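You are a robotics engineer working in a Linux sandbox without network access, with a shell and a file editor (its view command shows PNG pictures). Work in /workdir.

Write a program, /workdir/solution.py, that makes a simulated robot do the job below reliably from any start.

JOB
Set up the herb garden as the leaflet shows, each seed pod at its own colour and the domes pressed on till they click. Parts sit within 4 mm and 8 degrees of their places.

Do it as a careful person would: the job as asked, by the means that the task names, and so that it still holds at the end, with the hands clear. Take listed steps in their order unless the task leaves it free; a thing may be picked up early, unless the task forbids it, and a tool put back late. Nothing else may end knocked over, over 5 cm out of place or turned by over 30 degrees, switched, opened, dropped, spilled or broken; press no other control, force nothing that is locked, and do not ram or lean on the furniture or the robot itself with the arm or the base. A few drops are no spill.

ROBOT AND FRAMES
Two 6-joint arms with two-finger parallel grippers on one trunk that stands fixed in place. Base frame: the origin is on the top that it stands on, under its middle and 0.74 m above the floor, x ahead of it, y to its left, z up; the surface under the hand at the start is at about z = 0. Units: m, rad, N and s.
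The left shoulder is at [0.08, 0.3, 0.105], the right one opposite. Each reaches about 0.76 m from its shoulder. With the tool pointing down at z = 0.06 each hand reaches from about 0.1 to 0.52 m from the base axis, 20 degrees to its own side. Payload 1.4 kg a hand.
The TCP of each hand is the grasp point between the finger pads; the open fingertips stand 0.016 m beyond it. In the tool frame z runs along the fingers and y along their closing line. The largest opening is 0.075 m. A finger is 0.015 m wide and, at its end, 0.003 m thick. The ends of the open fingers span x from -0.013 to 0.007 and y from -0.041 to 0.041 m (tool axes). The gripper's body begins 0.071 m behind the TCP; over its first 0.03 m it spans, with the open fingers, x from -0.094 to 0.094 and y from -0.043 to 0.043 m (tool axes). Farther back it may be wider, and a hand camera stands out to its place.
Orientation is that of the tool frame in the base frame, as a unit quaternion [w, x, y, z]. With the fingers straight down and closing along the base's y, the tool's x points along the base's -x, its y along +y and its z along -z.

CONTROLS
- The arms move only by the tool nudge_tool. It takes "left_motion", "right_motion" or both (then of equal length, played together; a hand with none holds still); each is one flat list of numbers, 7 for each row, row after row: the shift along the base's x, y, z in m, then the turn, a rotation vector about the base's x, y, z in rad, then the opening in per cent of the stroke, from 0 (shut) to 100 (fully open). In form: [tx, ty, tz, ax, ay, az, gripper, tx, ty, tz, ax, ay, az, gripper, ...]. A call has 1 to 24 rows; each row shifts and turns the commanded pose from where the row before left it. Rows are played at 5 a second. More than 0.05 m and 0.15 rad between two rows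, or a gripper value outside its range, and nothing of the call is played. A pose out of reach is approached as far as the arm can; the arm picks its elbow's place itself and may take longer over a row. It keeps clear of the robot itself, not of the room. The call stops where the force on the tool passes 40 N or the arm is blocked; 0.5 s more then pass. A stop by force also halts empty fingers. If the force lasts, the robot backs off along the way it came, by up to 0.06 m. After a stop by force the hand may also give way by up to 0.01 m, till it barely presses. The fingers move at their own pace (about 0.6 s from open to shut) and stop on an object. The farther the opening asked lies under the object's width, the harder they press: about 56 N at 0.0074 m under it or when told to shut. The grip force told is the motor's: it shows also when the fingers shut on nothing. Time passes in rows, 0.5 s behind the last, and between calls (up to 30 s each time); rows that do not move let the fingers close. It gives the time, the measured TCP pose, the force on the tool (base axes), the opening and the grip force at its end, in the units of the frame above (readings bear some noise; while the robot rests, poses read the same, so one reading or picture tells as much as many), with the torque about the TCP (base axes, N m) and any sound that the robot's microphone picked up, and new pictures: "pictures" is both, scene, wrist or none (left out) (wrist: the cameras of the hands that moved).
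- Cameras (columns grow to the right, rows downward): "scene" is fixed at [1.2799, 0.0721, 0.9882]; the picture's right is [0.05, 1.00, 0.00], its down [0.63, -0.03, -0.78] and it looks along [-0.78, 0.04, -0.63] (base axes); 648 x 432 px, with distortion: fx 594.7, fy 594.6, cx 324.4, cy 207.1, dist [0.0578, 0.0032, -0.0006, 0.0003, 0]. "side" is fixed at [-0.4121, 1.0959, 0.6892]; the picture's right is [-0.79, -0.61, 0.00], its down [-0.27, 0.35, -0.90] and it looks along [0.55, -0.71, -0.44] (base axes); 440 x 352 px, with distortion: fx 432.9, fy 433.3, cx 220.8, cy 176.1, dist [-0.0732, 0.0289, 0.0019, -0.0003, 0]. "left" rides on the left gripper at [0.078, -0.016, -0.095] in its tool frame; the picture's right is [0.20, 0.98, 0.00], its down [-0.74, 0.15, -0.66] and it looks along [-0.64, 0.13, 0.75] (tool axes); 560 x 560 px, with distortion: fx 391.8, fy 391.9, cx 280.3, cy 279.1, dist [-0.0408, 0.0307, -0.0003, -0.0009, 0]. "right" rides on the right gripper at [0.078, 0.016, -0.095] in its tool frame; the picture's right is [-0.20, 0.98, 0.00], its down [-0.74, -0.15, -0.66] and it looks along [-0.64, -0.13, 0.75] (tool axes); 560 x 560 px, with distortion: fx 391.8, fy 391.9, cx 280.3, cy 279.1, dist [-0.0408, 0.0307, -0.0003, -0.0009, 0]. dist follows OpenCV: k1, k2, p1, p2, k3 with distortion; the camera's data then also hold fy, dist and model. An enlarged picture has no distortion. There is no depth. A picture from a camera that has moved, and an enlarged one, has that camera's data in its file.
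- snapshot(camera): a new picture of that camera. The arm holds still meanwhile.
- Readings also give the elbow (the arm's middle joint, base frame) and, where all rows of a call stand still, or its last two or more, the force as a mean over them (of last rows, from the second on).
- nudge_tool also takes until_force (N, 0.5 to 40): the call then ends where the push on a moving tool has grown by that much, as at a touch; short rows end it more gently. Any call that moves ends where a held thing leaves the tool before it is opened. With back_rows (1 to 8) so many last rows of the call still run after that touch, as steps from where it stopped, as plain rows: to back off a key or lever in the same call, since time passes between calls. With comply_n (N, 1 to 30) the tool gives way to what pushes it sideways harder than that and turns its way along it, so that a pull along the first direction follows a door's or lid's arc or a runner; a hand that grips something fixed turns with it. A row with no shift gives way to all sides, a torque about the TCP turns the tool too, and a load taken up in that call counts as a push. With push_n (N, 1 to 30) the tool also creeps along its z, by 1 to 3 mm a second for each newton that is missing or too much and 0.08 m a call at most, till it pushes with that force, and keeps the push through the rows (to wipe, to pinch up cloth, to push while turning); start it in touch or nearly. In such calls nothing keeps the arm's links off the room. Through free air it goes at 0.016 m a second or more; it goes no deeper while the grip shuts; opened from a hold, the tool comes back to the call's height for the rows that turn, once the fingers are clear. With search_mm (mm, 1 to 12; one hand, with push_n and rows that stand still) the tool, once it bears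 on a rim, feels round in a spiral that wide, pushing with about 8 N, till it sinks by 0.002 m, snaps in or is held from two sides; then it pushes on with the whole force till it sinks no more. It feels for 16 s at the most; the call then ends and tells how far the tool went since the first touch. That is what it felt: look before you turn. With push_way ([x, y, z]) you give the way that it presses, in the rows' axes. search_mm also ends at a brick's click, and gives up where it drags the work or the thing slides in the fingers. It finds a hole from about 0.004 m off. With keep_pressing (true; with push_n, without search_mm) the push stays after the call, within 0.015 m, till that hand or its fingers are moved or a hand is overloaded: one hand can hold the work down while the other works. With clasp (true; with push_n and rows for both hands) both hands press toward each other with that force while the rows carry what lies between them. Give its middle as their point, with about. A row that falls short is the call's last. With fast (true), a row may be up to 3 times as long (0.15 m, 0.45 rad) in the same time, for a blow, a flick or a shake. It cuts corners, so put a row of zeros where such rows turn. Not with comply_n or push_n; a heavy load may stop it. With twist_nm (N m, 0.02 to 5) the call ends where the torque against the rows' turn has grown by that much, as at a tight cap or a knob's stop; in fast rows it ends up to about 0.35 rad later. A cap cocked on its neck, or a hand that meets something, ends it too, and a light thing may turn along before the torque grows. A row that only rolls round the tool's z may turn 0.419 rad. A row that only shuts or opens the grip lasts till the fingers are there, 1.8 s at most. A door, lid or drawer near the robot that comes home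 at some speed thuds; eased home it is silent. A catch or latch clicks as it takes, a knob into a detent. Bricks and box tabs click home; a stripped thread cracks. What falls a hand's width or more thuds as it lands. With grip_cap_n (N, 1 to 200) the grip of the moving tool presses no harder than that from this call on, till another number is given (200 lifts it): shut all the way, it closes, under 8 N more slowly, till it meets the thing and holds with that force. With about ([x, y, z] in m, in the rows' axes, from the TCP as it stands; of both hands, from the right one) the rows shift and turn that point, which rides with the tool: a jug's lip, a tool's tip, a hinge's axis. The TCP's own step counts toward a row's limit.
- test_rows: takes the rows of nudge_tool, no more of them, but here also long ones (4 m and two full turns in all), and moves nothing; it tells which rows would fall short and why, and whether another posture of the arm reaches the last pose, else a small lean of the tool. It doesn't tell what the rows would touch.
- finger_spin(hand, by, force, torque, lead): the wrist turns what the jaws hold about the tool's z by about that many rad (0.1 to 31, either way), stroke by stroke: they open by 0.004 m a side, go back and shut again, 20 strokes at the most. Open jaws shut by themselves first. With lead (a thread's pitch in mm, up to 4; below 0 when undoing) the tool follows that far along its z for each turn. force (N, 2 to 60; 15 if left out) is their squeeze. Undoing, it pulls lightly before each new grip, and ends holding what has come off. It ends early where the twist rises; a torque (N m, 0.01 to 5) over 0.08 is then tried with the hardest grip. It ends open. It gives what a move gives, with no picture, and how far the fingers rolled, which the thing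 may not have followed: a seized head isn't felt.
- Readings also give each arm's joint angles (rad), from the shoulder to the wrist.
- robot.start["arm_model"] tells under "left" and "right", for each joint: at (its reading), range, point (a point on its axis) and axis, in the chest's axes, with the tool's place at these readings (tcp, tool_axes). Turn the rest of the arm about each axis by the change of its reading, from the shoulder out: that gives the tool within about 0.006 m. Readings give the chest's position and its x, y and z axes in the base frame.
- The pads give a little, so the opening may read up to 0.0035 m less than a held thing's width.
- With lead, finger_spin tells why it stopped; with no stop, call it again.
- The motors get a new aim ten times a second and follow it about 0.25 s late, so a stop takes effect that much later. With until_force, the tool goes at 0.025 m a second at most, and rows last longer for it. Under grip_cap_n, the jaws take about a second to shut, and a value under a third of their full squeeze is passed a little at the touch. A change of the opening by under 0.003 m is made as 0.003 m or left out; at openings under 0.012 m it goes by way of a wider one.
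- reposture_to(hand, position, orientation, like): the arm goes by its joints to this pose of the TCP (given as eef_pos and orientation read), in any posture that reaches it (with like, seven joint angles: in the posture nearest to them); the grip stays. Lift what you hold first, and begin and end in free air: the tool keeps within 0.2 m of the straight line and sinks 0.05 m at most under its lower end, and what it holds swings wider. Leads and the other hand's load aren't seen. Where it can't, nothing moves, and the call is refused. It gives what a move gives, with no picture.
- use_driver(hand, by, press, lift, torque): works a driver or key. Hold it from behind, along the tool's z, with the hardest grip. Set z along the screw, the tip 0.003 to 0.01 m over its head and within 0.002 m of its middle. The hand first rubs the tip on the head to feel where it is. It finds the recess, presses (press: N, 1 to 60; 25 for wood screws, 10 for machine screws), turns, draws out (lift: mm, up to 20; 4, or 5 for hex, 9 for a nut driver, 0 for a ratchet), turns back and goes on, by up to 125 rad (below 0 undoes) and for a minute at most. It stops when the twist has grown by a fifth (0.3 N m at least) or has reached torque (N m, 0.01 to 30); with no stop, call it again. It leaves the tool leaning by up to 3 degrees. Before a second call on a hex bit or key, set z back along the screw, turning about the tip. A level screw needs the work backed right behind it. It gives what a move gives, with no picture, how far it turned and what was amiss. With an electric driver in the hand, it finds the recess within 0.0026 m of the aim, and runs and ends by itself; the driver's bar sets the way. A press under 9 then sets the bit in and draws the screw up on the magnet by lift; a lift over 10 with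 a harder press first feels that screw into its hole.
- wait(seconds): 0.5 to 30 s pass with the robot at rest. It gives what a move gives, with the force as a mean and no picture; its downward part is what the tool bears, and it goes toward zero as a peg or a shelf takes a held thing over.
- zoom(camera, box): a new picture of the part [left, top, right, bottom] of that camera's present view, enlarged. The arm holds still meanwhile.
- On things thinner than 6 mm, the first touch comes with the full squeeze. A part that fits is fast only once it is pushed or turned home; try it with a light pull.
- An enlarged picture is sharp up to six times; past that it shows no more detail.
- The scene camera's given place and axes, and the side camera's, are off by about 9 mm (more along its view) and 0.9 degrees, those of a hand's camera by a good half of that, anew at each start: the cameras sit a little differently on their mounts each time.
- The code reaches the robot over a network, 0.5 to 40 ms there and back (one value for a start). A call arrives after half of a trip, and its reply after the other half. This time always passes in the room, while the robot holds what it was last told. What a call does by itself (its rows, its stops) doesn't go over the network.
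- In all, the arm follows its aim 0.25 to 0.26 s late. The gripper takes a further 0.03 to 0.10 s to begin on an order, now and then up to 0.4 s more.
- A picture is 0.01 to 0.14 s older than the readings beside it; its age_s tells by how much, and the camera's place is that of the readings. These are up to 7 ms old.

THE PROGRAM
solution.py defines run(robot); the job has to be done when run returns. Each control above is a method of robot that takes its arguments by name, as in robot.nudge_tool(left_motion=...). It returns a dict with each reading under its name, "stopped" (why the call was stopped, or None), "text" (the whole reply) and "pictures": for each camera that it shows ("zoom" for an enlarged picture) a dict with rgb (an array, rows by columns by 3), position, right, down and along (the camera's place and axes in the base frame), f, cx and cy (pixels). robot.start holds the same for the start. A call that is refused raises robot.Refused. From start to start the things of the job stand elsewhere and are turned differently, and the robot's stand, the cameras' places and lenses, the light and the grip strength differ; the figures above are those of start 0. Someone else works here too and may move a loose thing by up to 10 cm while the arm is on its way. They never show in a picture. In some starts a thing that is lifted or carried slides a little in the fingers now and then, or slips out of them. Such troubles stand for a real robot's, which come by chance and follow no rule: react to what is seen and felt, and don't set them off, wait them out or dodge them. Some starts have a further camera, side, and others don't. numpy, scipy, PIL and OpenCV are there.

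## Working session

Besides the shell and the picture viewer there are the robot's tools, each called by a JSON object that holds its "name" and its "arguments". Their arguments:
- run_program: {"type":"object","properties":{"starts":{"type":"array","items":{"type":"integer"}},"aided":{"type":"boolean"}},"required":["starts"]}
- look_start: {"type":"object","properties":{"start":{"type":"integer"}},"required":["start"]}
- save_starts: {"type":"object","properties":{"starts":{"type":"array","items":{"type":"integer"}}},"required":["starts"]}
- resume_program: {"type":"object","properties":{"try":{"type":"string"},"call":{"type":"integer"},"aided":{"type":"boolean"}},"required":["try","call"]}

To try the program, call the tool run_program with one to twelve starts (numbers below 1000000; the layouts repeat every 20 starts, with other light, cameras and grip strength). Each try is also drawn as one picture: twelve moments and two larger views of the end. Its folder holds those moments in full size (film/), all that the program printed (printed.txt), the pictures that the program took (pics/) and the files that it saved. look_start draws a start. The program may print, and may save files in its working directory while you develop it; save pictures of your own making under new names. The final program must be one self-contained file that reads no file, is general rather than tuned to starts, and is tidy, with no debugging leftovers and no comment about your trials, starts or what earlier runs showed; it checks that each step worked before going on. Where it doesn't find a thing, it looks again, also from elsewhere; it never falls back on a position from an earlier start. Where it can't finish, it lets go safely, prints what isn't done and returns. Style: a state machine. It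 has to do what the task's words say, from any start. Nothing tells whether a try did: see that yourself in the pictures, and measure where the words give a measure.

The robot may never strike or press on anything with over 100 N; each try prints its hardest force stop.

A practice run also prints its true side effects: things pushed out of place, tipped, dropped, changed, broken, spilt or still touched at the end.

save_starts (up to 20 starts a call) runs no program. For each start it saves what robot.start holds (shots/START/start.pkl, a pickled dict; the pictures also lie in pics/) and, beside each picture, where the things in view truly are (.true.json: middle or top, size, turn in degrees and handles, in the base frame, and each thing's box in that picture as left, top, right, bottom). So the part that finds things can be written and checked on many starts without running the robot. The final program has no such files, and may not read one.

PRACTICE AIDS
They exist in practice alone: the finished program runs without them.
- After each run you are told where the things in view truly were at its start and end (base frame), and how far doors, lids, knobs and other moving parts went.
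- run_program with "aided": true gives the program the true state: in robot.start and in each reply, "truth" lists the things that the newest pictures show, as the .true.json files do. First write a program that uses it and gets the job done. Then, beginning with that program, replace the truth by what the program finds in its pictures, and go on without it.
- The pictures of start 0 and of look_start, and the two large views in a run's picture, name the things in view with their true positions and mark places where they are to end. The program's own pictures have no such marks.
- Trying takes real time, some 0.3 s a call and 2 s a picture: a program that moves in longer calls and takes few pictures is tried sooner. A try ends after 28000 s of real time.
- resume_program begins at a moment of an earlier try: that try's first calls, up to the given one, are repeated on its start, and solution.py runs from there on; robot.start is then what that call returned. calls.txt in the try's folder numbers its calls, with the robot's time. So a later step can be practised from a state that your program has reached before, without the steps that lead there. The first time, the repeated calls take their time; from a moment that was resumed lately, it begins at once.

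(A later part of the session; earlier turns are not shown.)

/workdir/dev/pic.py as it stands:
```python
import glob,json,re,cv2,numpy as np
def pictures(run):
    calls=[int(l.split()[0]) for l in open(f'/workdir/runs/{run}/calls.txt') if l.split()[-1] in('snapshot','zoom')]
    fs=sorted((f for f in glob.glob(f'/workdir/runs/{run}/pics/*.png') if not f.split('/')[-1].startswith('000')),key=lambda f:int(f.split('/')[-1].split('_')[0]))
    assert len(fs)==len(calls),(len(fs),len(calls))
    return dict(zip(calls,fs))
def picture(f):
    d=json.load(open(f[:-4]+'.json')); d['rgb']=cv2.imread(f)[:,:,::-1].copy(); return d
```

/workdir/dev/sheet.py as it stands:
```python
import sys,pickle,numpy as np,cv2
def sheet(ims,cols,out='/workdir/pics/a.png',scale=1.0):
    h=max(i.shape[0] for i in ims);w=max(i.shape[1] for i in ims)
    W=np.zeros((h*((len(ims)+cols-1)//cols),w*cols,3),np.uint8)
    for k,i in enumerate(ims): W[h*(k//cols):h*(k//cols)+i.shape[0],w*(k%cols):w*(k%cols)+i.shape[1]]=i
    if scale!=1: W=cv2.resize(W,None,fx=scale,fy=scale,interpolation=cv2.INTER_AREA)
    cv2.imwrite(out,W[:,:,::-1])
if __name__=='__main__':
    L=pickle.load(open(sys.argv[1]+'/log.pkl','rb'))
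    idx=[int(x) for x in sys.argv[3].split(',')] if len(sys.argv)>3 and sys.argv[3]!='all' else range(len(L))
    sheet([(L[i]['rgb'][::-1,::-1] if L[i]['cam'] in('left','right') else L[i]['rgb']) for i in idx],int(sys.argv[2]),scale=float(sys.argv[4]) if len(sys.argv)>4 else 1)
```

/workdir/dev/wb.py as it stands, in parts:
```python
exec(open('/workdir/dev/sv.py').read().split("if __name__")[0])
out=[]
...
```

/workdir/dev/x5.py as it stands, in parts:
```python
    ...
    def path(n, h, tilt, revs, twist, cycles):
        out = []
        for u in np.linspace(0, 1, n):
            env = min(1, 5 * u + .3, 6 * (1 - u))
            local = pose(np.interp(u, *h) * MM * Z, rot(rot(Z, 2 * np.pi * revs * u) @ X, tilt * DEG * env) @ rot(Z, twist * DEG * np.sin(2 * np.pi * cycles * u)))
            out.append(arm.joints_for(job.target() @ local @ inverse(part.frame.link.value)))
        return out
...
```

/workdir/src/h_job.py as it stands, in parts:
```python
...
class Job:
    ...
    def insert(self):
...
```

{"name": "run_program", "arguments": {"starts": [0,15,17]}}

```text
start 0: the program ran to its end; ended at 217 s after 114 calls; force stops 0; side effects: herb dome0 is still touched; picture: runs/027_start0/film.png
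truly, at the start (base frame, m): herb garden tank middle [0.32, 0.151, 0.053], turned -92.0 degrees; water pump middle [0.463, -0.06, 0.043], turned -90.0 degrees; growing deck middle [0.314, 0.4, 0.03], turned -1.0 degrees; water gauge middle [0.463, -0.15, 0.039], turned -90.0 degrees; net pot middle [0.385, -0.042, 0.033], turned -90.0 degrees; basil seed pod middle [0.309, -0.166, 0.036], turned -90.0 degrees; net pot middle [0.385, -0.104, 0.033], turned -90.0 degrees; thyme seed pod middle [0.309, -0.042, 0.036], turned -90.0 degrees; net pot middle [0.385, -0.166, 0.033], turned -90.0 degrees; dill seed pod middle [0.309, -0.228, 0.036], turned -90.0 degrees; net pot middle [0.385, -0.228, 0.033], turned -90.0 degrees; chive seed pod middle [0.309, -0.104, 0.036], turned -90.0 degrees; lamp post middle [0.463, -0.228, 0.077], turned -90.0 degrees; grow lamp middle [0.316, 0.534, 0.033], turned 179.0 degrees; pod dome middle [0.235, -0.042, 0.037], turned -90.0 degrees; pod dome middle [0.235, -0.104, 0.037], turned -90.0 degrees
truly, at the end (base frame, m): herb garden tank middle [0.32, 0.151, 0.053], turned -92.0 degrees; water pump middle [0.463, -0.06, 0.043], turned -90.0 degrees; growing deck middle [0.306, 0.152, 0.08], turned -92.0 degrees; water gauge middle [0.463, -0.15, 0.039], turned -90.0 degrees; net pot middle [0.291, 0.248, 0.074], turned -25.0 degrees; basil seed pod middle [0.309, -0.166, 0.036], turned -90.0 degrees; net pot middle [0.385, -0.104, 0.033], turned -90.0 degrees; thyme seed pod middle [0.309, -0.042, 0.036], turned -90.0 degrees; net pot middle [0.385, -0.166, 0.033], turned -90.0 degrees; dill seed pod middle [0.309, -0.228, 0.036], turned -90.0 degrees; net pot middle [0.385, -0.228, 0.033], turned -90.0 degrees; chive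 seed pod middle [0.309, -0.104, 0.036], turned -90.0 degrees; lamp post middle [0.463, -0.228, 0.077], turned -90.0 degrees; grow lamp middle [0.316, 0.534, 0.033], turned 179.0 degrees; pod dome middle [0.289, 0.248, 0.119], turned -1.0 degrees; pod dome middle [0.235, -0.104, 0.037], turned -90.0 degrees
twist [np.float64(7.7)]
rock5 []
plain []
both []

start 15: the program ran to its end; ended at 262 s after 149 calls; force stops 0; side effects: herb dome0 is still touched; herb pot0 does not stay where it was left; picture: runs/027_start15/film.png
truly, at the start (base frame, m): herb garden tank middle [0.312, 0.158, 0.053], turned -89.0 degrees; water pump middle [0.463, -0.06, 0.043], turned -90.0 degrees; growing deck middle [0.324, 0.385, 0.03], turned 0.0 degrees; water gauge middle [0.463, -0.15, 0.039], turned -90.0 degrees; net pot middle [0.385, -0.042, 0.033], turned -90.0 degrees; basil seed pod middle [0.309, -0.166, 0.036], turned -90.0 degrees; net pot middle [0.385, -0.104, 0.033], turned -90.0 degrees; thyme seed pod middle [0.309, -0.042, 0.036], turned -90.0 degrees; net pot middle [0.385, -0.166, 0.033], turned -90.0 degrees; dill seed pod middle [0.309, -0.228, 0.036], turned -90.0 degrees; net pot middle [0.385, -0.228, 0.033], turned -90.0 degrees; chive seed pod middle [0.309, -0.104, 0.036], turned -90.0 degrees; lamp post middle [0.463, -0.228, 0.077], turned -90.0 degrees; grow lamp middle [0.324, 0.519, 0.033], turned -180.0 degrees; pod dome middle [0.235, -0.042, 0.037], turned -90.0 degrees; pod dome middle [0.235, -0.104, 0.037], turned -90.0 degrees
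truly, at the end (base frame, m): herb garden tank middle [0.312, 0.158, 0.053], turned -89.0 degrees; water pump middle [0.463, -0.06, 0.043], turned -90.0 degrees; growing deck middle [0.297, 0.158, 0.08], turned -89.0 degrees; water gauge middle [0.463, -0.15, 0.039], turned -90.0 degrees; net pot middle [0.278, 0.253, 0.073], turned -96.0 degrees; basil seed pod middle [0.309, -0.166, 0.036], turned -90.0 degrees; net pot middle [0.385, -0.104, 0.033], turned -90.0 degrees; thyme seed pod middle [0.309, -0.042, 0.036], turned -90.0 degrees; net pot middle [0.385, -0.166, 0.033], turned -90.0 degrees; dill seed pod middle [0.309, -0.228, 0.036], turned -90.0 degrees; net pot middle [0.385, -0.228, 0.033], turned -90.0 degrees; chive seed pod middle [0.309, -0.104, 0.036], turned -90.0 degrees; lamp post middle [0.463, -0.228, 0.077], turned -90.0 degrees; grow lamp middle [0.324, 0.519, 0.033], turned -180.0 degrees; pod dome middle [0.278, 0.253, 0.119], turned -30.0 degrees; pod dome middle [0.235, -0.104, 0.037], turned -90.0 degrees
twist [np.float64(7.9)]
rock5 [np.float64(2.3)]
plain [np.float64(-0.3)]
both [np.float64(7.7)]

start 17: the program ran to its end; ended at 324 s after 187 calls; force stops 0; side effects: herb dome1 is still touched; picture: runs/027_start17/film.png
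truly, at the start (base frame, m): herb garden tank middle [0.361, 0.162, 0.053], turned -88.0 degrees; water pump middle [0.463, -0.06, 0.043], turned -90.0 degrees; growing deck middle [0.325, 0.398, 0.03], turned -1.0 degrees; water gauge middle [0.463, -0.15, 0.039], turned -90.0 degrees; net pot middle [0.385, -0.042, 0.033], turned -90.0 degrees; basil seed pod middle [0.309, -0.166, 0.036], turned -90.0 degrees; net pot middle [0.385, -0.104, 0.033], turned -90.0 degrees; thyme seed pod middle [0.309, -0.042, 0.036], turned -90.0 degrees; net pot middle [0.385, -0.166, 0.033], turned -90.0 degrees; dill seed pod middle [0.309, -0.228, 0.036], turned -90.0 degrees; net pot middle [0.385, -0.228, 0.033], turned -90.0 degrees; chive seed pod middle [0.309, -0.104, 0.036], turned -90.0 degrees; lamp post middle [0.463, -0.228, 0.077], turned -90.0 degrees; grow lamp middle [0.328, 0.533, 0.033], turned 179.0 degrees; pod dome middle [0.235, -0.042, 0.037], turned -90.0 degrees; pod dome middle [0.235, -0.104, 0.037], turned -90.0 degrees
truly, at the end (base frame, m): herb garden tank middle [0.361, 0.162, 0.053], turned -88.0 degrees; water pump middle [0.463, -0.06, 0.043], turned -90.0 degrees; growing deck middle [0.346, 0.161, 0.08], turned -88.0 degrees; water gauge middle [0.463, -0.15, 0.039], turned -90.0 degrees; net pot middle [0.324, 0.256, 0.076], turned -24.0 degrees; basil seed pod middle [0.309, -0.166, 0.036], turned -90.0 degrees; net pot middle [0.385, -0.104, 0.033], turned -90.0 degrees; thyme seed pod middle [0.309, -0.042, 0.036], turned -90.0 degrees; net pot middle [0.385, -0.166, 0.033], turned -90.0 degrees; dill seed pod middle [0.309, -0.228, 0.036], turned -90.0 degrees; net pot middle [0.385, -0.228, 0.033], turned -90.0 degrees; chive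 seed pod middle [0.309, -0.104, 0.036], turned -90.0 degrees; lamp post middle [0.463, -0.228, 0.077], turned -90.0 degrees; grow lamp middle [0.328, 0.533, 0.033], turned 179.0 degrees; pod dome middle [0.235, -0.042, 0.037], turned -90.0 degrees; pod dome middle [0.322, 0.256, 0.123], turned -27.0 degrees
twist [np.float64(8.0), np.float64(-0.1), np.float64(8.2)]
rock5 [np.float64(9.4), np.float64(4.2), np.float64(8.2)]
plain [np.float64(7.7), np.float64(1.4)]
both [np.float64(2.4), np.float64(3.9)]
```

```bash
cd /workdir; for s in 0 15 17; do echo == $s; awk '/^GRASP/{c++} c>=3' runs/027_start$s/log.txt | grep -v settle | cut -c1-150 | tail -42; done
```

```text
== 0
GRASP 95
#97 grip_c=10 F [-1 2 0] w 45.5 g 8 z 44.6
@98 dome:93/9 hand [-0.3 0.1 -0.9 0.1 -0.2 -0. ]
@100 dome:86/9 hand [-0.3 0.2 -0.7 0.2 -0.4 -0. ]
CARRY 100
ALIGN 103
@104 tank:75/3 dome:89/9 hand [-0.5 0.1 -0.7 0.2 -0.1 -0. ] seat [-1.1 0.4 42. -0.1 -0.1 0.1]
@106 tank:76/3 dome:93/9 hand [-0.5 0.2 -0.6 0.2 -0.1 -0. ] seat [-1.9 0.1 15. 1.1 0. -0.2]
@109 tank:72/3 dome:91/9 hand [-0.6 0.2 -0.6 0.2 -0.2 -0. ] seat [ 0.9 -0.7 16.8 0.2 0.1 -0.1]
#111 until_=12 F [4 0 3] w 45.5 g 9 z 108.3
@112 tank:74/2 dome:76/9 hand [ 0.5 -0.4 -2.8 -0.6 -1.5 -0. ] seat [-0. -0.5 7.7 -2.1 -0.3 -0. ]
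TRIAL twist 7.7 [-3. -0. -1.] [ 4. -0. 3.] slide -2.3
@114 tank:74/3 dome:84/9 hand [ 1. -0.7 -3. -1.2 -2.3 -0. ] seat [ 0.2 1.1 22.4 -3.3 -0.6 -0. ]
POT GONE
twist [np.float64(7.7)]
rock5 []
plain []
both []
== 15
GRASP 105
#107 grip_c=10 F [-2 3 0] w 45.6 g 8 z 43.1
@108 dome:90/9 hand [-1. 0.2 -0.1 0.6 0.3 -0.2]
@110 dome:87/9 hand [-1.1 0.3 0.2 0.6 0.4 -0.2]
CARRY 110
ALIGN 113
@114 tank:69/4 dome:85/9 hand [-1.2 0.2 0.2 0.6 0.4 -0.2] seat [-0.6 -0. 42.4 -0.3 -0.2 0. ]
@116 tank:71/3 dome:88/9 hand [-1.2 0.2 0.2 0.7 0.4 -0.2] seat [-0.7 0. 13.3 0.8 0.6 -0.1]
@118 tank:72/3 dome:88/9 hand [-1.2 0.3 0.2 0.7 0.4 -0.2] seat [ 1. 0.4 15.9 0.6 0.3 0.3]
@121 tank:72/3 dome:88/9 hand [-1.2 0.3 0.2 0.8 0.5 -0.2] seat [ 0.1 -0. 16.5 0.2 0.2 0.3]
#124 until_=12 F [4 1 2] w 45.6 g 9 z 109.1
@125 tank:71/3 dome:84/9 hand [-0.6 -0. -1.3 0.3 -0.9 -0.2] seat [ 0.4 -0.7 7.9 -1.6 -1. 0.1]
TRIAL twist 7.9 [-4. 0. -2.] [4. 1. 2.] slide -1.5
@127 tank:71/3 dome:85/9 hand [-1. 0.1 -0.5 0.6 -0.3 -0.2] seat [-0.1 0.5 23.7 -2. -0.7 0.1]
#130 until_=12 F [-2 0 0] w 45.6 g 8 z 104.6
@131 tank:71/3 dome:81/6 hand [-1.3 0.4 -0.3 0.5 -0.5 -0.2] seat [ 0.5 -1. 2.3 -0.3 0.1 -0.1]
TRIAL rock5 2.3 [-4. 2. -2.] [-2. 0. -0.] slide 0.2
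@133 tank:71/3 dome:85/9 hand [-0.8 0.1 -0.7 0.3 -2.2 -0.2] seat [ 0.8 -3.4 25.5 -2.7 -0.6 -0.1]
#137 until_=12 F [4 0 6] w 45.6 g 8 z 101.5
@138 tank:76/2 dome:83/6 hand [-0.7 0.1 -0.5 0.3 -2.4 -0.2] seat [-0.3 0.7 -0.3 0.6 -0. 0.1]
TRIAL plain -0.3 [ 3. -1. 2.] [4. 0. 6.] slide 0.2
@141 tank:73/3 dome:90/9 hand [-0.7 0.1 -0.4 0.4 -2.9 -0.2] seat [-0.5 1.2 26.2 -0. -0.1 0.2]
#145 until_=12 F [1 2 6] w 45.6 g 8 z 107.2
@146 tank:71/3 dome:78/8 hand [ 0.3 -0.2 -2.5 -0.5 -5. -0.1] seat [ 0.3 -0.7 7.7 -0.9 -1.4 -0. ]
TRIAL both 7.7 [-3. 1. -1.] [1. 2. 6.] slide -2.2
@149 tank:73/3 dome:83/9 hand [ 0.8 -0.6 -2.6 -1.4 -6. -0.1] seat [-1. 0. 22.5 -1.3 -2.1 -0.2]
POT GONE
twist [np.float64(7.9)]
rock5 [np.float64(2.3)]
plain [np.float64(-0.3)]
both [np.float64(7.7)]
== 17
@115 tank:88/2 dome:83/9 hand [-2.2 0.2 1.8 0.4 1. -0.2] seat [-1.3 0.4 23.9 0.2 -0.3 -0.1]
#119 until_=12 !! stopped in row 4 (left hand): the force on the tool changed by as much as was asked; the commanded pose now lies on the row's line, 
@121 tank:94/2 dome:80/9 hand [-2.3 0.2 2.1 0.8 2.3 -0.2] seat [ 2. -1.5 9.4 0.3 0.5 0. ]
TRIAL rock5 9.4 [-3. 2. 2.] [-2. -0. 0.] slide 0.3
@123 tank:87/2 dome:83/9 hand [-2.5 0.3 1.7 1.2 3.2 -0.3] seat [ 2.1 -2.1 24.6 0.8 1. 0. ]
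#128 until_=12 F [ 3 -1 6] w 45.6 g 10 z 107.0
@129 tank:96/2 dome:82/8 hand [-2.3 0.2 -0. -0. 2.5 -0.1] seat [ 0.3 -1.3 7.7 -0.8 -1.6 -0.2]
TRIAL plain 7.7 [ 1. -0. 2.] [ 3. -1. 6.] slide -1.6
@132 tank:88/2 dome:82/9 hand [-2.7 0.1 -0.1 -0.8 3.3 0.1] seat [ 0.4 0.2 26.3 0.4 -1.9 0. ]
#137 until_=12 F [2 0 1] w 45.6 g 9 z 101.7
@138 tank:98/2 dome:77/6 hand [-2.7 0. -0.5 -0.9 3.1 0.1] seat [ 0.4 -0.6 2.4 -0.1 -0.1 0.1]
TRIAL both 2.4 [-3. 1. -1.] [2. 0. 1.] slide -0.5
@140 tank:89/2 dome:80/9 hand [-2.7 0.1 -0.5 -0.7 2.7 0.1] seat [-0.6 0.6 20.1 -0.5 0.1 -0. ]
#144 until_=12 F [0 2 2] w 45.6 g 9 z 99.8
@145 tank:96/2 dome:78/6 hand [-2.7 0.1 -0.3 -0.6 2.7 0.1] seat [ 0.6 -0.7 -0.1 0.5 0.2 -0. ]
TRIAL twist -0.1 [3. 0. 2.] [-0. 2. 2.] slide 0.2
@147 tank:92/2 dome:84/9 hand [-2.7 0.1 -0.4 -0.6 2.5 0.1] seat [ 0.3 -0.2 21.1 0.6 0.2 0.3]
#151 until_=12 F [ 3 -2 2] w 45.6 g 9 z 103.3
@152 tank:98/2 dome:73/6 hand [-2.6 0.1 -0.5 -0.6 2.3 0.1] seat [ 0.5 -0.9 4.2 -1. -0.3 -0.1]
TRIAL rock5 4.2 [-3. 0. -2.] [ 3. -2. 2.] slide -0.1
@154 tank:89/2 dome:82/9 hand [-2.6 0.1 -0.6 -0.4 1.8 0. ] seat [ 0.2 0.5 26.9 -2. -0.4 -0.2]
#157 until_=12 F [-2 -1 2] w 45.6 g 8 z 101.1
@158 tank:96/2 dome:84/6 hand [-2.5 0.1 -0.5 -0.5 1.7 0. ] seat [ 0.5 -0.9 1.4 -0. 0. 0.2]
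TRIAL plain 1.4 [1. 0. 3.] [-2. -1. 2.] slide 0.0
@160 tank:92/2 dome:81/9 hand [-2.5 0.1 -0.5 -0.4 1.6 0. ] seat [ 0.9 0.8 20.9 -0.1 0.2 0.3]
#165 until_=12 !! stopped in row 3 (left hand): the force on the tool changed by as much as was asked; the commanded pose now lies on the row's line, 
@167 tank:97/2 dome:71/6 hand [-2.8 0.2 0.2 -0. 1.9 -0. ] seat [ 2.5 -1.7 3.9 -0.2 0.3 0.3]
TRIAL both 3.9 [-4. 1. -1.] [-1. 0. 0.] slide 0.6
@169 tank:87/2 dome:84/9 hand [-2.6 0.2 -0.7 0. 0.9 -0.1] seat [ 2.5 -1.9 24.8 -1.6 0. 0.4]
#174 until_=12 F [-2 2 3] w 45.6 g 10 z 105.5
@175 tank:96/2 dome:77/9 hand [-2.2 0. -2.5 -0.1 -1.4 -0. ] seat [ 1.9 -0.5 8.2 -2.6 -1. -0.1]
TRIAL twist 8.2 [ 2. -1. 1.] [-2. 2. 3.] slide -1.7
@177 tank:91/2 dome:79/9 hand [-1.9 0. -2. -0.2 -2.9 -0. ] seat [ 2. -1.2 21. -4. -1.3 0. ]
#183 until_=12 F [0 1 7] w 45.6 g 9 z 107.2
@184 tank:81/2 dome:86/9 hand [-1.8 0.1 -2.3 -0. -4. -0. ] seat [ 0.4 -0.5 8.2 -1.8 -0.7 0. ]
TRIAL rock5 8.2 [-2. 2. 1.] [-0. 1. 7.] slide -0.4
@187 tank:78/3 dome:85/9 hand [-1.6 0. -2.3 -0.2 -4.8 -0. ] seat [-0.7 1.3 24.9 -1.8 -0.7 -0. ]
POT GONE
twist [np.float64(8.0), np.float64(-0.1), np.float64(8.2)]
rock5 [np.float64(9.4), np.float64(4.2), np.float64(8.2)]
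plain [np.float64(7.7), np.float64(1.4)]
both [np.float64(2.4), np.float64(3.9)]
```

```bash
cd /workdir && cat > /tmp/v.py <<'EOF'
import sys; sys.path.insert(0,'/workdir/dev')
from sheet import sheet
from pic import *
ims=[]
for run in ('027_start0','027_start15','027_start17'):
    p=pictures(run)
    for n in list(p)[-3:]:
        im=picture(p[n])['rgb'][::-1,::-1][190:440,140:390]; im=cv2.resize(im,None,fx=2,fy=2,interpolation=cv2.INTER_CUBIC); cv2.putText(im,f'{run} {n}',(5,20),0,.6,(255,255,0),2); ims.append(im)
sheet(ims,3,scale=.9)
EOF
python /tmp/v.py
```

```text
(no output)
```

View /workdir/pics/a.png

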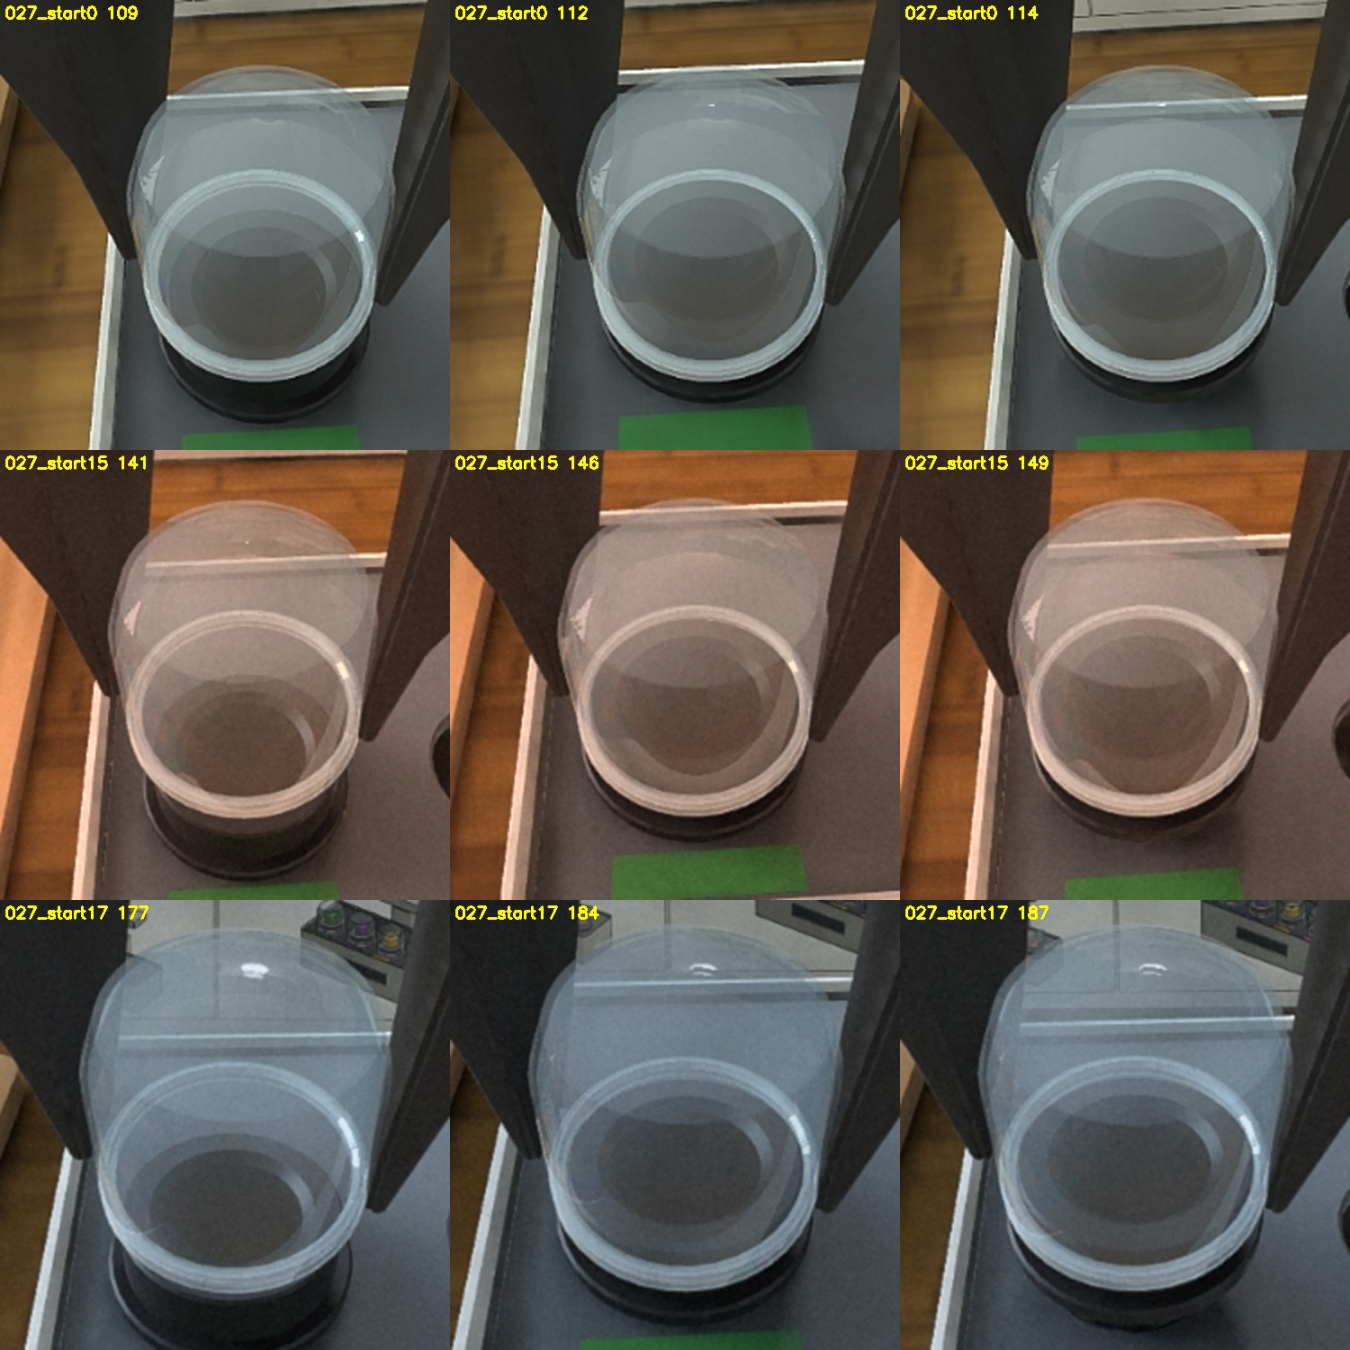

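```bash
cd /workdir; wc -l src/*.py; cat src/h_job.py
```

```text
   165 src/a_geometry.py
   337 src/b_shapes.py
   163 src/c_filter.py
   388 src/d_vision.py
   282 src/e_arm.py
   162 src/f_plan.py
   263 src/g_world.py
   439 src/h_job.py
  2199 total
# ----------------------------------------------------------------------------------------------
# The job.

MOST_SETBACKS = 10
MOST_PUSHES = 3
SEATED = 3 * MM            # the height over its seat up to which a part needs no push
NEARLY_SEATED = 4.5 * MM
LONGEST_SLIDE = 9 * MM     # of the fingers along a part that they push
CLICK_FORCES = (10, 16, 21, 26)
WIGGLES = np.array([1.4, 2.0, 1.1, 2.6]) * MM


class State(Enum):
    SURVEY = auto()     # find the things
    CHOOSE = auto()     # take the leaflet's next step and plan it
    FIND = auto()       # look for what is missing
    REACH = auto()      # bring the fingers round the part
    GRASP = auto()      # shut them and lift
    CARRY = auto()      # take the part over its seat
    ALIGN = auto()      # line it up
    INSERT = auto()     # lower it home
    RELEASE = auto()    # let go and back off
    CHECK = auto()      # see whether it sits
    PRESS = auto()      # push it home from above
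    RECOVER = auto()    # get clear after a trouble
    FINISH = auto()     # clear the hands and tell what is not done
    DONE = auto()


@dataclass(eq=False)
class Step:
    """One part of the leaflet: it goes to a seat on the part of an earlier step."""
    kind: str
    base: "Step" = None
    seat: tuple = (0, 0, 0)
    label: int = None         # a pod goes by the colour of this label
    part: Thing = None        # once it sits
    clicked: bool = False
    pushes: int = 0           # with a fingertip, since the part was put in
    setbacks: int = 0

    def local(self):
        return pose(np.array(self.seat) * MM)

    def place(self):
        return self.base.part.frame.pose() @ self.local()

    def misfit(self, part):
        """How far a part lies to the side of the seat, how far above it, and how far it is turned."""
        spec, offset = KINDS[self.kind], inverse(self.place()) @ part.frame.pose()
        turn = abs(heading(offset)) if spec.headings else 0.0
        turn = min(turn, np.pi - turn) if spec.reversible else turn
        return np.linalg.norm(apply(offset, spec.depth * MM * Z)[:2]), offset[2, 3], max(lean(offset), turn)

    def entered_by(self, part):
        """Whether a part is so placed that a push from above may take it home."""
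        spec, (aside, height, turn) = KINDS[self.kind], self.misfit(part)
        return aside < 5 * MM and turn < (15 if spec.clicks else 7) * DEG and -5 * MM < height < (spec.depth + 2) * MM


def leaflet():
    tank = Step("tank")
    deck = Step("deck", tank, (0, 0, 66))
    pots = [Step("pot", deck, (*hole, -36.3)) for hole in POT_HOLES]
    post = Step("post", tank, (*SOCKET, 65.5))
    return [tank, Step("pump", tank, (*CRADLE, 7)), deck, Step("gauge", deck, (*GAUGE_HOLE, -44.2)), *pots,
            *(Step("pod", pot, (0, 0, 4), label) for label, pot in enumerate(pots)),
            *(Step("dome", pot, (0, 0, 46.3)) for pot in pots), post, Step("lamp", post, (0, 0, 126.5))]


def shows_grille(sight, side):
    """Whether a long face of the pump shows the bars of its grille."""
    across = np.linspace(-13, 13, 53)
    points = np.array([[(15 * side, y, z) for y in across] for z in (10, 14, 18)]) * MM
    light = cv2.remap(sight.view.tones[..., 0], sight.pixels_of(points).astype(np.float32), None, cv2.INTER_LINEAR).mean(0)
    return abs((light - light.mean()) @ np.exp(2j * np.pi * across / 4.1)) / len(across) > 0.015


class Job:
    def __init__(self, robot):
        self.world = World(robot)
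        self.rig, self.belief = self.world.rig, self.world.belief
        self.steps = leaflet()
        self.step, self.arm = self.steps[0], self.rig.arms[0]
        self.part = self.plan = self.trouble = None
        self.origin = None              # where the part last rested on the table
        self.base = self.goal = None    # it is on its way to this pose on this thing, or on the table
        self.spots = []                 # flat places where a part may be set down

    def run(self):
        state = State.SURVEY
        while state is not State.DONE:
            state = self.advance(state)

    def advance(self, state):
        clicks = self.rig.clicks
        try:
            following = getattr(self, state.name.lower())()
        except Trouble as trouble:
            self.trouble = trouble
            self.step.setbacks += 1
            following = State.RECOVER if self.step.setbacks < MOST_SETBACKS + 4 else State.FINISH
        self.step.clicked |= self.rig.clicks > clicks and state in (State.INSERT, State.PRESS)
        return following

    # What the states share.

    @property
    def spec(self):
        return KINDS[self.step.kind]

    def loose_parts(self):
        used = [step.part for step in self.steps]
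        return [thing for thing in self.world.things if thing.kind == self.step.kind and thing not in used]

    def all_at_hand(self):
        return self.world.tank.found and bool(self.loose_parts())

    def target(self):
        return self.base.frame.pose() @ self.goal if self.base else self.goal

    def grasping(self, distance):
        """The tool's pose at a distance behind its grip on the part."""
        return backed(self.part.frame.pose() @ self.plan.tool, distance)

    def seating(self, height):
        """The tool's pose with the held part at a height over its goal."""
        return raised(self.target(), height) @ inverse(self.part.frame.link.value)

    def height(self):
        return self.step.misfit(self.part)[1]

    def unsettle(self, thing, shift_mm, turn_deg):
        """Allows for a thing having been pushed a little."""
        spin = turn_deg if KINDS[thing.kind].headings else 0
        self.belief.loosen(thing.frame.link, spread(shift_mm, (turn_deg, turn_deg, spin)))

    def look(self, may_be_hidden=False):
        """Takes pictures with the arms that are at work. They have to show the part and, near its seat, the garden."""
        world, part, other = self.world, self.part, self.rig.other(self.arm)
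        near = self.base and np.linalg.norm((self.target() - part.frame.pose())[:2, 3]) < 40 * MM
        fits = [world.observe(self.rig.view(arm), part, *([world.tank] if near else []))
                for arm in ([self.arm] if parked(other) else [self.arm, other])]
        seen = {thing for fit in fits for thing in fit.seen}
        if near and any(fit.share(world.tank) > 0.15 for fit in fits) and not any(map(world.on_tank, seen - {part})):
            raise Unseen(world.tank)
        if part not in seen and (not may_be_hidden or any(fit.lacks(part) for fit in fits)):
            raise Unseen(part)
        return next((fit for fit in fits[::-1] if part in fit.seen), fits[-1])

    def servo(self, goal, onward, point, tolerance):
        """Corrects and looks until a point of the tool is in line with its goal. Returns by how much it is still off."""
        for count in itertools.count():
            tool, hand = goal(), self.arm.hand.pose()
            miss = apply(hand, point) - apply(tool, point)
            aside, askew = np.linalg.norm(np.cross(miss, onward)), np.linalg.norm(rotvec((inverse(tool) @ hand)[:3, :3]))
            if count == 3 or (aside < tolerance * (1 + count / 4) and abs(miss @ onward) < 3 * MM and askew < 1.2 * DEG):
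                return aside
            self.rig.settle(self.arm, tool, onward, point, 0.7 * tolerance)
            self.look(may_be_hidden=True)

    def put_back(self):
        self.base, self.goal = None, self.origin
        return State.CARRY

    def let_go(self):
        arm, part = self.arm, self.part
        arm.held = None
        part.frame.hang_on(self.base and self.base.frame)
        self.unsettle(part, 1, 1.5)
        self.rig.open_to(arm, self.plan.grip.width * MM + PLAY)
        self.rig.withdraw(arm, backed(arm.hand.pose(), STANDOFF))

    # The states.

    def survey(self):
        self.world.survey()
        self.spots = [thing.frame.pose()[:3, 3] for thing in self.world.things if thing.kind == "dome"]
        return State.CHOOSE

    def choose(self):
        self.world.note_bounds()
        for step in self.steps:
            if step.part and not step.part.found:
                step.part = None
        step = next((step for step in self.steps if step.part is None), None)
        if step is None or step.setbacks >= MOST_SETBACKS:
            return State.FINISH
        if step is not self.step:
            self.step, self.part, self.origin = step, None, None
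        if step.label is not None:
            step.kind = self.world.label_colours()[step.label] + " pod"
        if not self.all_at_hand():
            return State.FIND
        if step.base is None:
            step.part = self.world.tank
            return State.CHOOSE
        parts = sorted(self.loose_parts(), key=lambda thing: np.linalg.norm((thing.frame.pose() - step.place())[:3, 3]))
        if step.entered_by(parts[0]) and step.pushes < MOST_PUSHES:
            self.part, self.base, self.goal = parts[0], step.base.part, step.local()
            self.part.frame.hang_on(self.base.frame)
            return State.CHECK
        for self.base, self.part in itertools.product((step.base.part, None), parts):
            self.plan = self.plan_move()
            if self.plan:
                self.arm = self.plan.arm
                self.goal = inverse(self.base.frame.pose()) @ self.plan.goal if self.base else self.plan.goal
                return State.REACH
        step.setbacks += 3
        return State.FIND

    def plan_move(self):
        """Plans the part's way to its seat or, with no base, to where it can be taken anew."""
        spec, start, place = self.spec, self.part.frame.pose(), self.step.place()
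        rooms = [self.world.room(arm, self.part, self.part.points()[:, 2].min()) for arm in self.rig.arms]
        if self.base:
            return plan_transfer(rooms, spec, start, place, spec.hover * MM, whim=float(self.step.setbacks > 1))
        here = np.r_[apply(start, np.array(spec.grips[0].point) * MM)[:2], rooms[0].floor]
        return plan_staging(rooms, spec, start, place, [here] if spec.flat or lean(start) > 45 * DEG else self.spots)

    def find(self):
        lost = self.part if self.world.tank.found else self.world.tank
        near = lost.middle() if lost and lost.middle()[0] > WORK_AREA[0][0] else np.mean(WORK_AREA, 0)
        hints = [(thing, None, thing.frame.pose()) for thing in self.world.everything]
        if self.step.base and self.world.tank.found:
            hints += [(thing, self.step.base.part.frame, self.step.local())
                      for thing in self.world.everything if thing.kind == self.step.kind]
        fallen = [self.step.kind] if isinstance(self.trouble, Slipped) or self.step.setbacks >= 3 else []
        self.world.search(self.all_at_hand, near * [1, 1, 0.5], hints, fallen)
        if not self.all_at_hand():
            self.step.setbacks += 3
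        if self.arm.held:
            return State.CARRY if self.world.tank.found else self.put_back()
        return State.CHOOSE

    def reach(self):
        arm, part, planned = self.arm, self.part, self.part.frame.pose()
        self.world.park(self.rig.other(arm))
        arm.opening = self.plan.grip.width * MM + PLAY
        self.world.travel(arm, arm.joints_for(self.grasping(STANDOFF)))
        sight = self.look().seen[part]
        facing = unit(inverse(sight.relative())[:3, 3])[0]
        if part.kind == "pump" and abs(facing) > 0.3 and shows_grille(sight, np.sign(facing)) != (facing < 0):
            part.frame.link.value = part.frame.link.value @ pose(rotation=rot(Z, np.pi))
        moved = log(inverse(planned) @ part.frame.pose())
        if np.linalg.norm(moved[:3]) > 20 * MM or np.linalg.norm(moved[3:]) > 12 * DEG:
            self.step.setbacks += 1
            return State.CHOOSE
        onward = self.grasping(0)[:3, 2]
        self.servo(lambda: self.grasping(STANDOFF), onward, PAD, 3 * MM)
        self.rig.glide(arm, self.grasping(0))
        self.look()
        if self.servo(lambda: self.grasping(0), onward, PAD, 2 * MM) > 4.5 * MM:
            raise Blocked
        return State.GRASP

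    def grasp(self):
        arm, part, width = self.arm, self.part, self.plan.grip.width * MM
        if self.origin is None or not self.world.on_tank(part):
            self.origin = part.frame.pose()
        part.frame.hang_on(arm.hand)
        self.rig.open_to(arm, 0, self.spec.squeeze)
        self.unsettle(part, 1.5, 1.5)
        self.look(may_be_hidden=True)
        pads = apply(inverse(self.grasping(0)) @ arm.hand.pose(), PAD) - PAD
        if not width - 4.5 * MM < arm.width < width + 1.5 * MM or np.linalg.norm(pads) > 6.5 * MM:
            raise Blocked
        arm.held, arm.least_width = part, min(0.6 * arm.width, arm.width - 3 * MM)
        self.step.clicked, self.step.pushes = False, 0
        self.rig.withdraw(arm, raised(arm.hand.pose(), LIFT))
        self.unsettle(part, 0.7, 1.5)
        self.look(may_be_hidden=True)
        return State.CARRY

    def carry(self):
        arm, goal = self.arm, self.goal
        for turn in filter(self.spec.turnable, np.array([0, 15, -15, 30, -30, 60, -60, 180, 0]) * DEG):
            self.goal = goal @ pose(rotation=rot(Z, turn))
            reachable = min(margin(arm.joints_for(self.seating(height))) for height in (0, self.plan.hover)) > 0.02
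            if reachable:
                break
        if self.base and (not reachable or self.step.setbacks >= MOST_SETBACKS):
            return self.put_back()
        self.world.park(self.rig.other(arm))
        self.world.travel(arm, arm.joints_for(self.seating(self.plan.hover)))
        self.unsettle(self.part, 0.5, 1)
        if self.base and self.spec.hides_seat:
            self.world.watch(self.rig.other(arm), self.target()[:3, 3])
        return State.ALIGN

    def align(self):
        in_hole = self.base or (not self.spec.flat and self.goal[2, 3] < 10 * MM)
        entry, tolerance = ((self.spec.depth + 5) * MM, 0.9 * MM) if in_hole else (6 * MM, 4 * MM)
        if self.look().lacks(self.base):
            raise Unseen(self.base)
        point = self.part.frame.link.value[:3, 3]
        self.servo(lambda: self.seating(max(self.plan.hover, entry)), -Z, point, tolerance + 1.6 * MM)
        self.rig.glide(self.arm, self.seating(entry))
        self.unsettle(self.part, 0.3, 0.3)
        self.look(may_be_hidden=True)
        self.servo(lambda: self.seating(entry), -Z, point, tolerance)
        return State.INSERT

    def insert(self):
        arm, spec, step = self.arm, self.spec, self.step
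        if not self.base:
            self.rig.lower(arm, self.seating(2 * MM))
            self.rig.press(arm, spec.push)
            return State.RELEASE
        for radius in WIGGLES if spec.snug else (0, *WIGGLES[:2]):
            if radius:
                self.wiggle(radius)
            self.rig.lower(arm, self.seating(2 * MM))
            if self.sunk() < (spec.depth - 5) * MM:
                for force in (spec.push, min(spec.push + 10, spec.squeeze)):
                    self.rig.press(arm, force)
                    if self.sunk() < NEARLY_SEATED:
                        break
                aside, height, _ = step.misfit(self.part)
                if (aside < 6 * MM and abs(height) < NEARLY_SEATED) or (step.setbacks and step.entered_by(self.part)):
                    return State.RELEASE
                break
        step.setbacks += 1
        self.rig.ease(arm)
        self.rig.withdraw(arm, raised(arm.hand.pose(), (spec.depth + 10) * MM - self.height()))
        self.unsettle(self.part, 1, 1.5)
        return State.CARRY

    def wiggle(self, radius):
        """Leads the part round in small circles while it sinks past the rim of its seat."""
        shares = np.linspace(0, 1, 22)
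        heights = (self.spec.depth + 1 - 5 * shares) * MM
        offsets = [rot(Z, 7 * np.pi * share) @ X * radius * min(1.3 - 0.6 * share, 8 - 8 * share) for share in shares]
        path = [self.arm.joints_for(pose(offset) @ self.seating(height)) for offset, height in zip(offsets, heights)]
        if min(map(margin, path)) > 0:
            self.rig.follow(self.arm, path)

    def sunk(self):
        """How high the held part still is after a push, which may have slid the fingers along it."""
        part = self.part
        self.unsettle(part, (0.7, 0.7, 2), 1)
        if -LONGEST_SLIDE < self.height() < 0:
            part.frame.link.value = part.frame.link.value @ pose(-self.height() * Z)
        if not KINDS[self.base.kind].large:
            self.unsettle(self.base, (1, 1, 0), 0.5)
        self.look(may_be_hidden=True)
        return self.height()

    def release(self):
        self.rig.ease(self.arm)
        self.let_go()
        return State.CHECK

    def check(self):
        step, part = self.step, self.part
        seen = part in self.look(may_be_hidden=True).seen
        if not self.base:
            return State.CHOOSE
        if not seen or not step.entered_by(part) or (self.height() > SEATED and not self.spec.clicks):
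            self.unsettle(part, 1.5, 2)
            seen |= bool(self.world.inspect(part, (self.arm, self.rig.other(self.arm))))
        if not seen:
            raise Unseen(part)
        low = self.height() < (NEARLY_SEATED if step.pushes else SEATED)
        if step.entered_by(part) and (step.clicked or (low and (step.pushes == MOST_PUSHES or not self.spec.clicks))):
            step.part = part
            seated = step.local() @ pose(rotation=rot(Z, heading(part.frame.link.value)))
            part.frame.pin(self.base.frame, seated, spread((2, 2, 0.5), (1, 1, 99)))
            return State.CHOOSE
        if step.entered_by(part) and step.pushes < MOST_PUSHES:
            return State.PRESS
        step.setbacks += 1
        return State.CHOOSE

    def press(self):
        part, clicks = self.part, self.rig.clicks
        top = np.array(self.spec.top) * MM
        self.step.pushes += 1
        arm, rotation = plan_press([self.world.room(arm) for arm in self.rig.arms], apply(part.frame.pose(), top))
        self.arm = arm

        def over(height):
            return pose(apply(part.frame.pose(), top) + height * Z, rotation) @ pose(-FINGERTIP)

        self.world.park(self.rig.other(arm))
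        self.world.travel(arm, arm.joints_for(over(25 * MM)))
        self.rig.open_to(arm, 0, 10)
        self.look()
        self.servo(lambda: over(10 * MM), -Z, FINGERTIP, 1.5 * MM)
        self.rig.lower(arm, over(2 * MM))
        for force in CLICK_FORCES if self.spec.clicks else (self.spec.push + 4 * self.step.pushes,):
            self.rig.press(arm, force)
            if self.rig.clicks > clicks or np.linalg.norm((over(0) - arm.hand.pose())[:2, 3]) > 6 * MM:
                break
        self.rig.ease(arm)
        self.rig.withdraw(arm, raised(arm.hand.pose(), 25 * MM))
        self.unsettle(part, (1, 1, 3), 3)
        return State.CHECK

    def recover(self):
        arm, part, trouble = self.arm, self.part, self.trouble
        unseen = trouble.args[0] if isinstance(trouble, Unseen) else None
        if isinstance(trouble, Slipped):
            arm.held = None
            self.world.lose(part)
        self.rig.ease(arm)
        if arm.held and unseen is part and not self.base:
            self.rig.lower(arm, self.seating(0))
            return State.RELEASE
        if part and part.frame.parent is arm.hand and not arm.held:
            self.base = None
            self.let_go()
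        elif arm.opening and not arm.held:
            self.rig.withdraw(arm, backed(arm.hand.pose(), STANDOFF / 2))
        self.world.rise(arm, max(arm.hand.pose()[2, 3] + 40 * MM, 0.2))
        if unseen and unseen is not arm.held:
            self.world.lose(unseen)
        if arm.held and unseen and unseen is not self.world.tank:
            return self.put_back()
        return State.FIND

    def finish(self):
        with contextlib.suppress(Trouble):
            if self.arm.held:
                self.base = None
                self.rig.lower(self.arm, raised(self.arm.hand.pose(), -self.part.points()[:, 2].min()))
                self.rig.press(self.arm, 4)
                self.rig.ease(self.arm)
                self.let_go()
        for arm in self.rig.arms:
            with contextlib.suppress(Trouble):
                self.world.park(arm)
        left = [step.kind for step in self.steps if step.part is None]
        print("Not done: " + ", ".join(left) if left else "The herb garden is set up.")
        return State.DONE


def run(robot):
    Job(robot).run()
```

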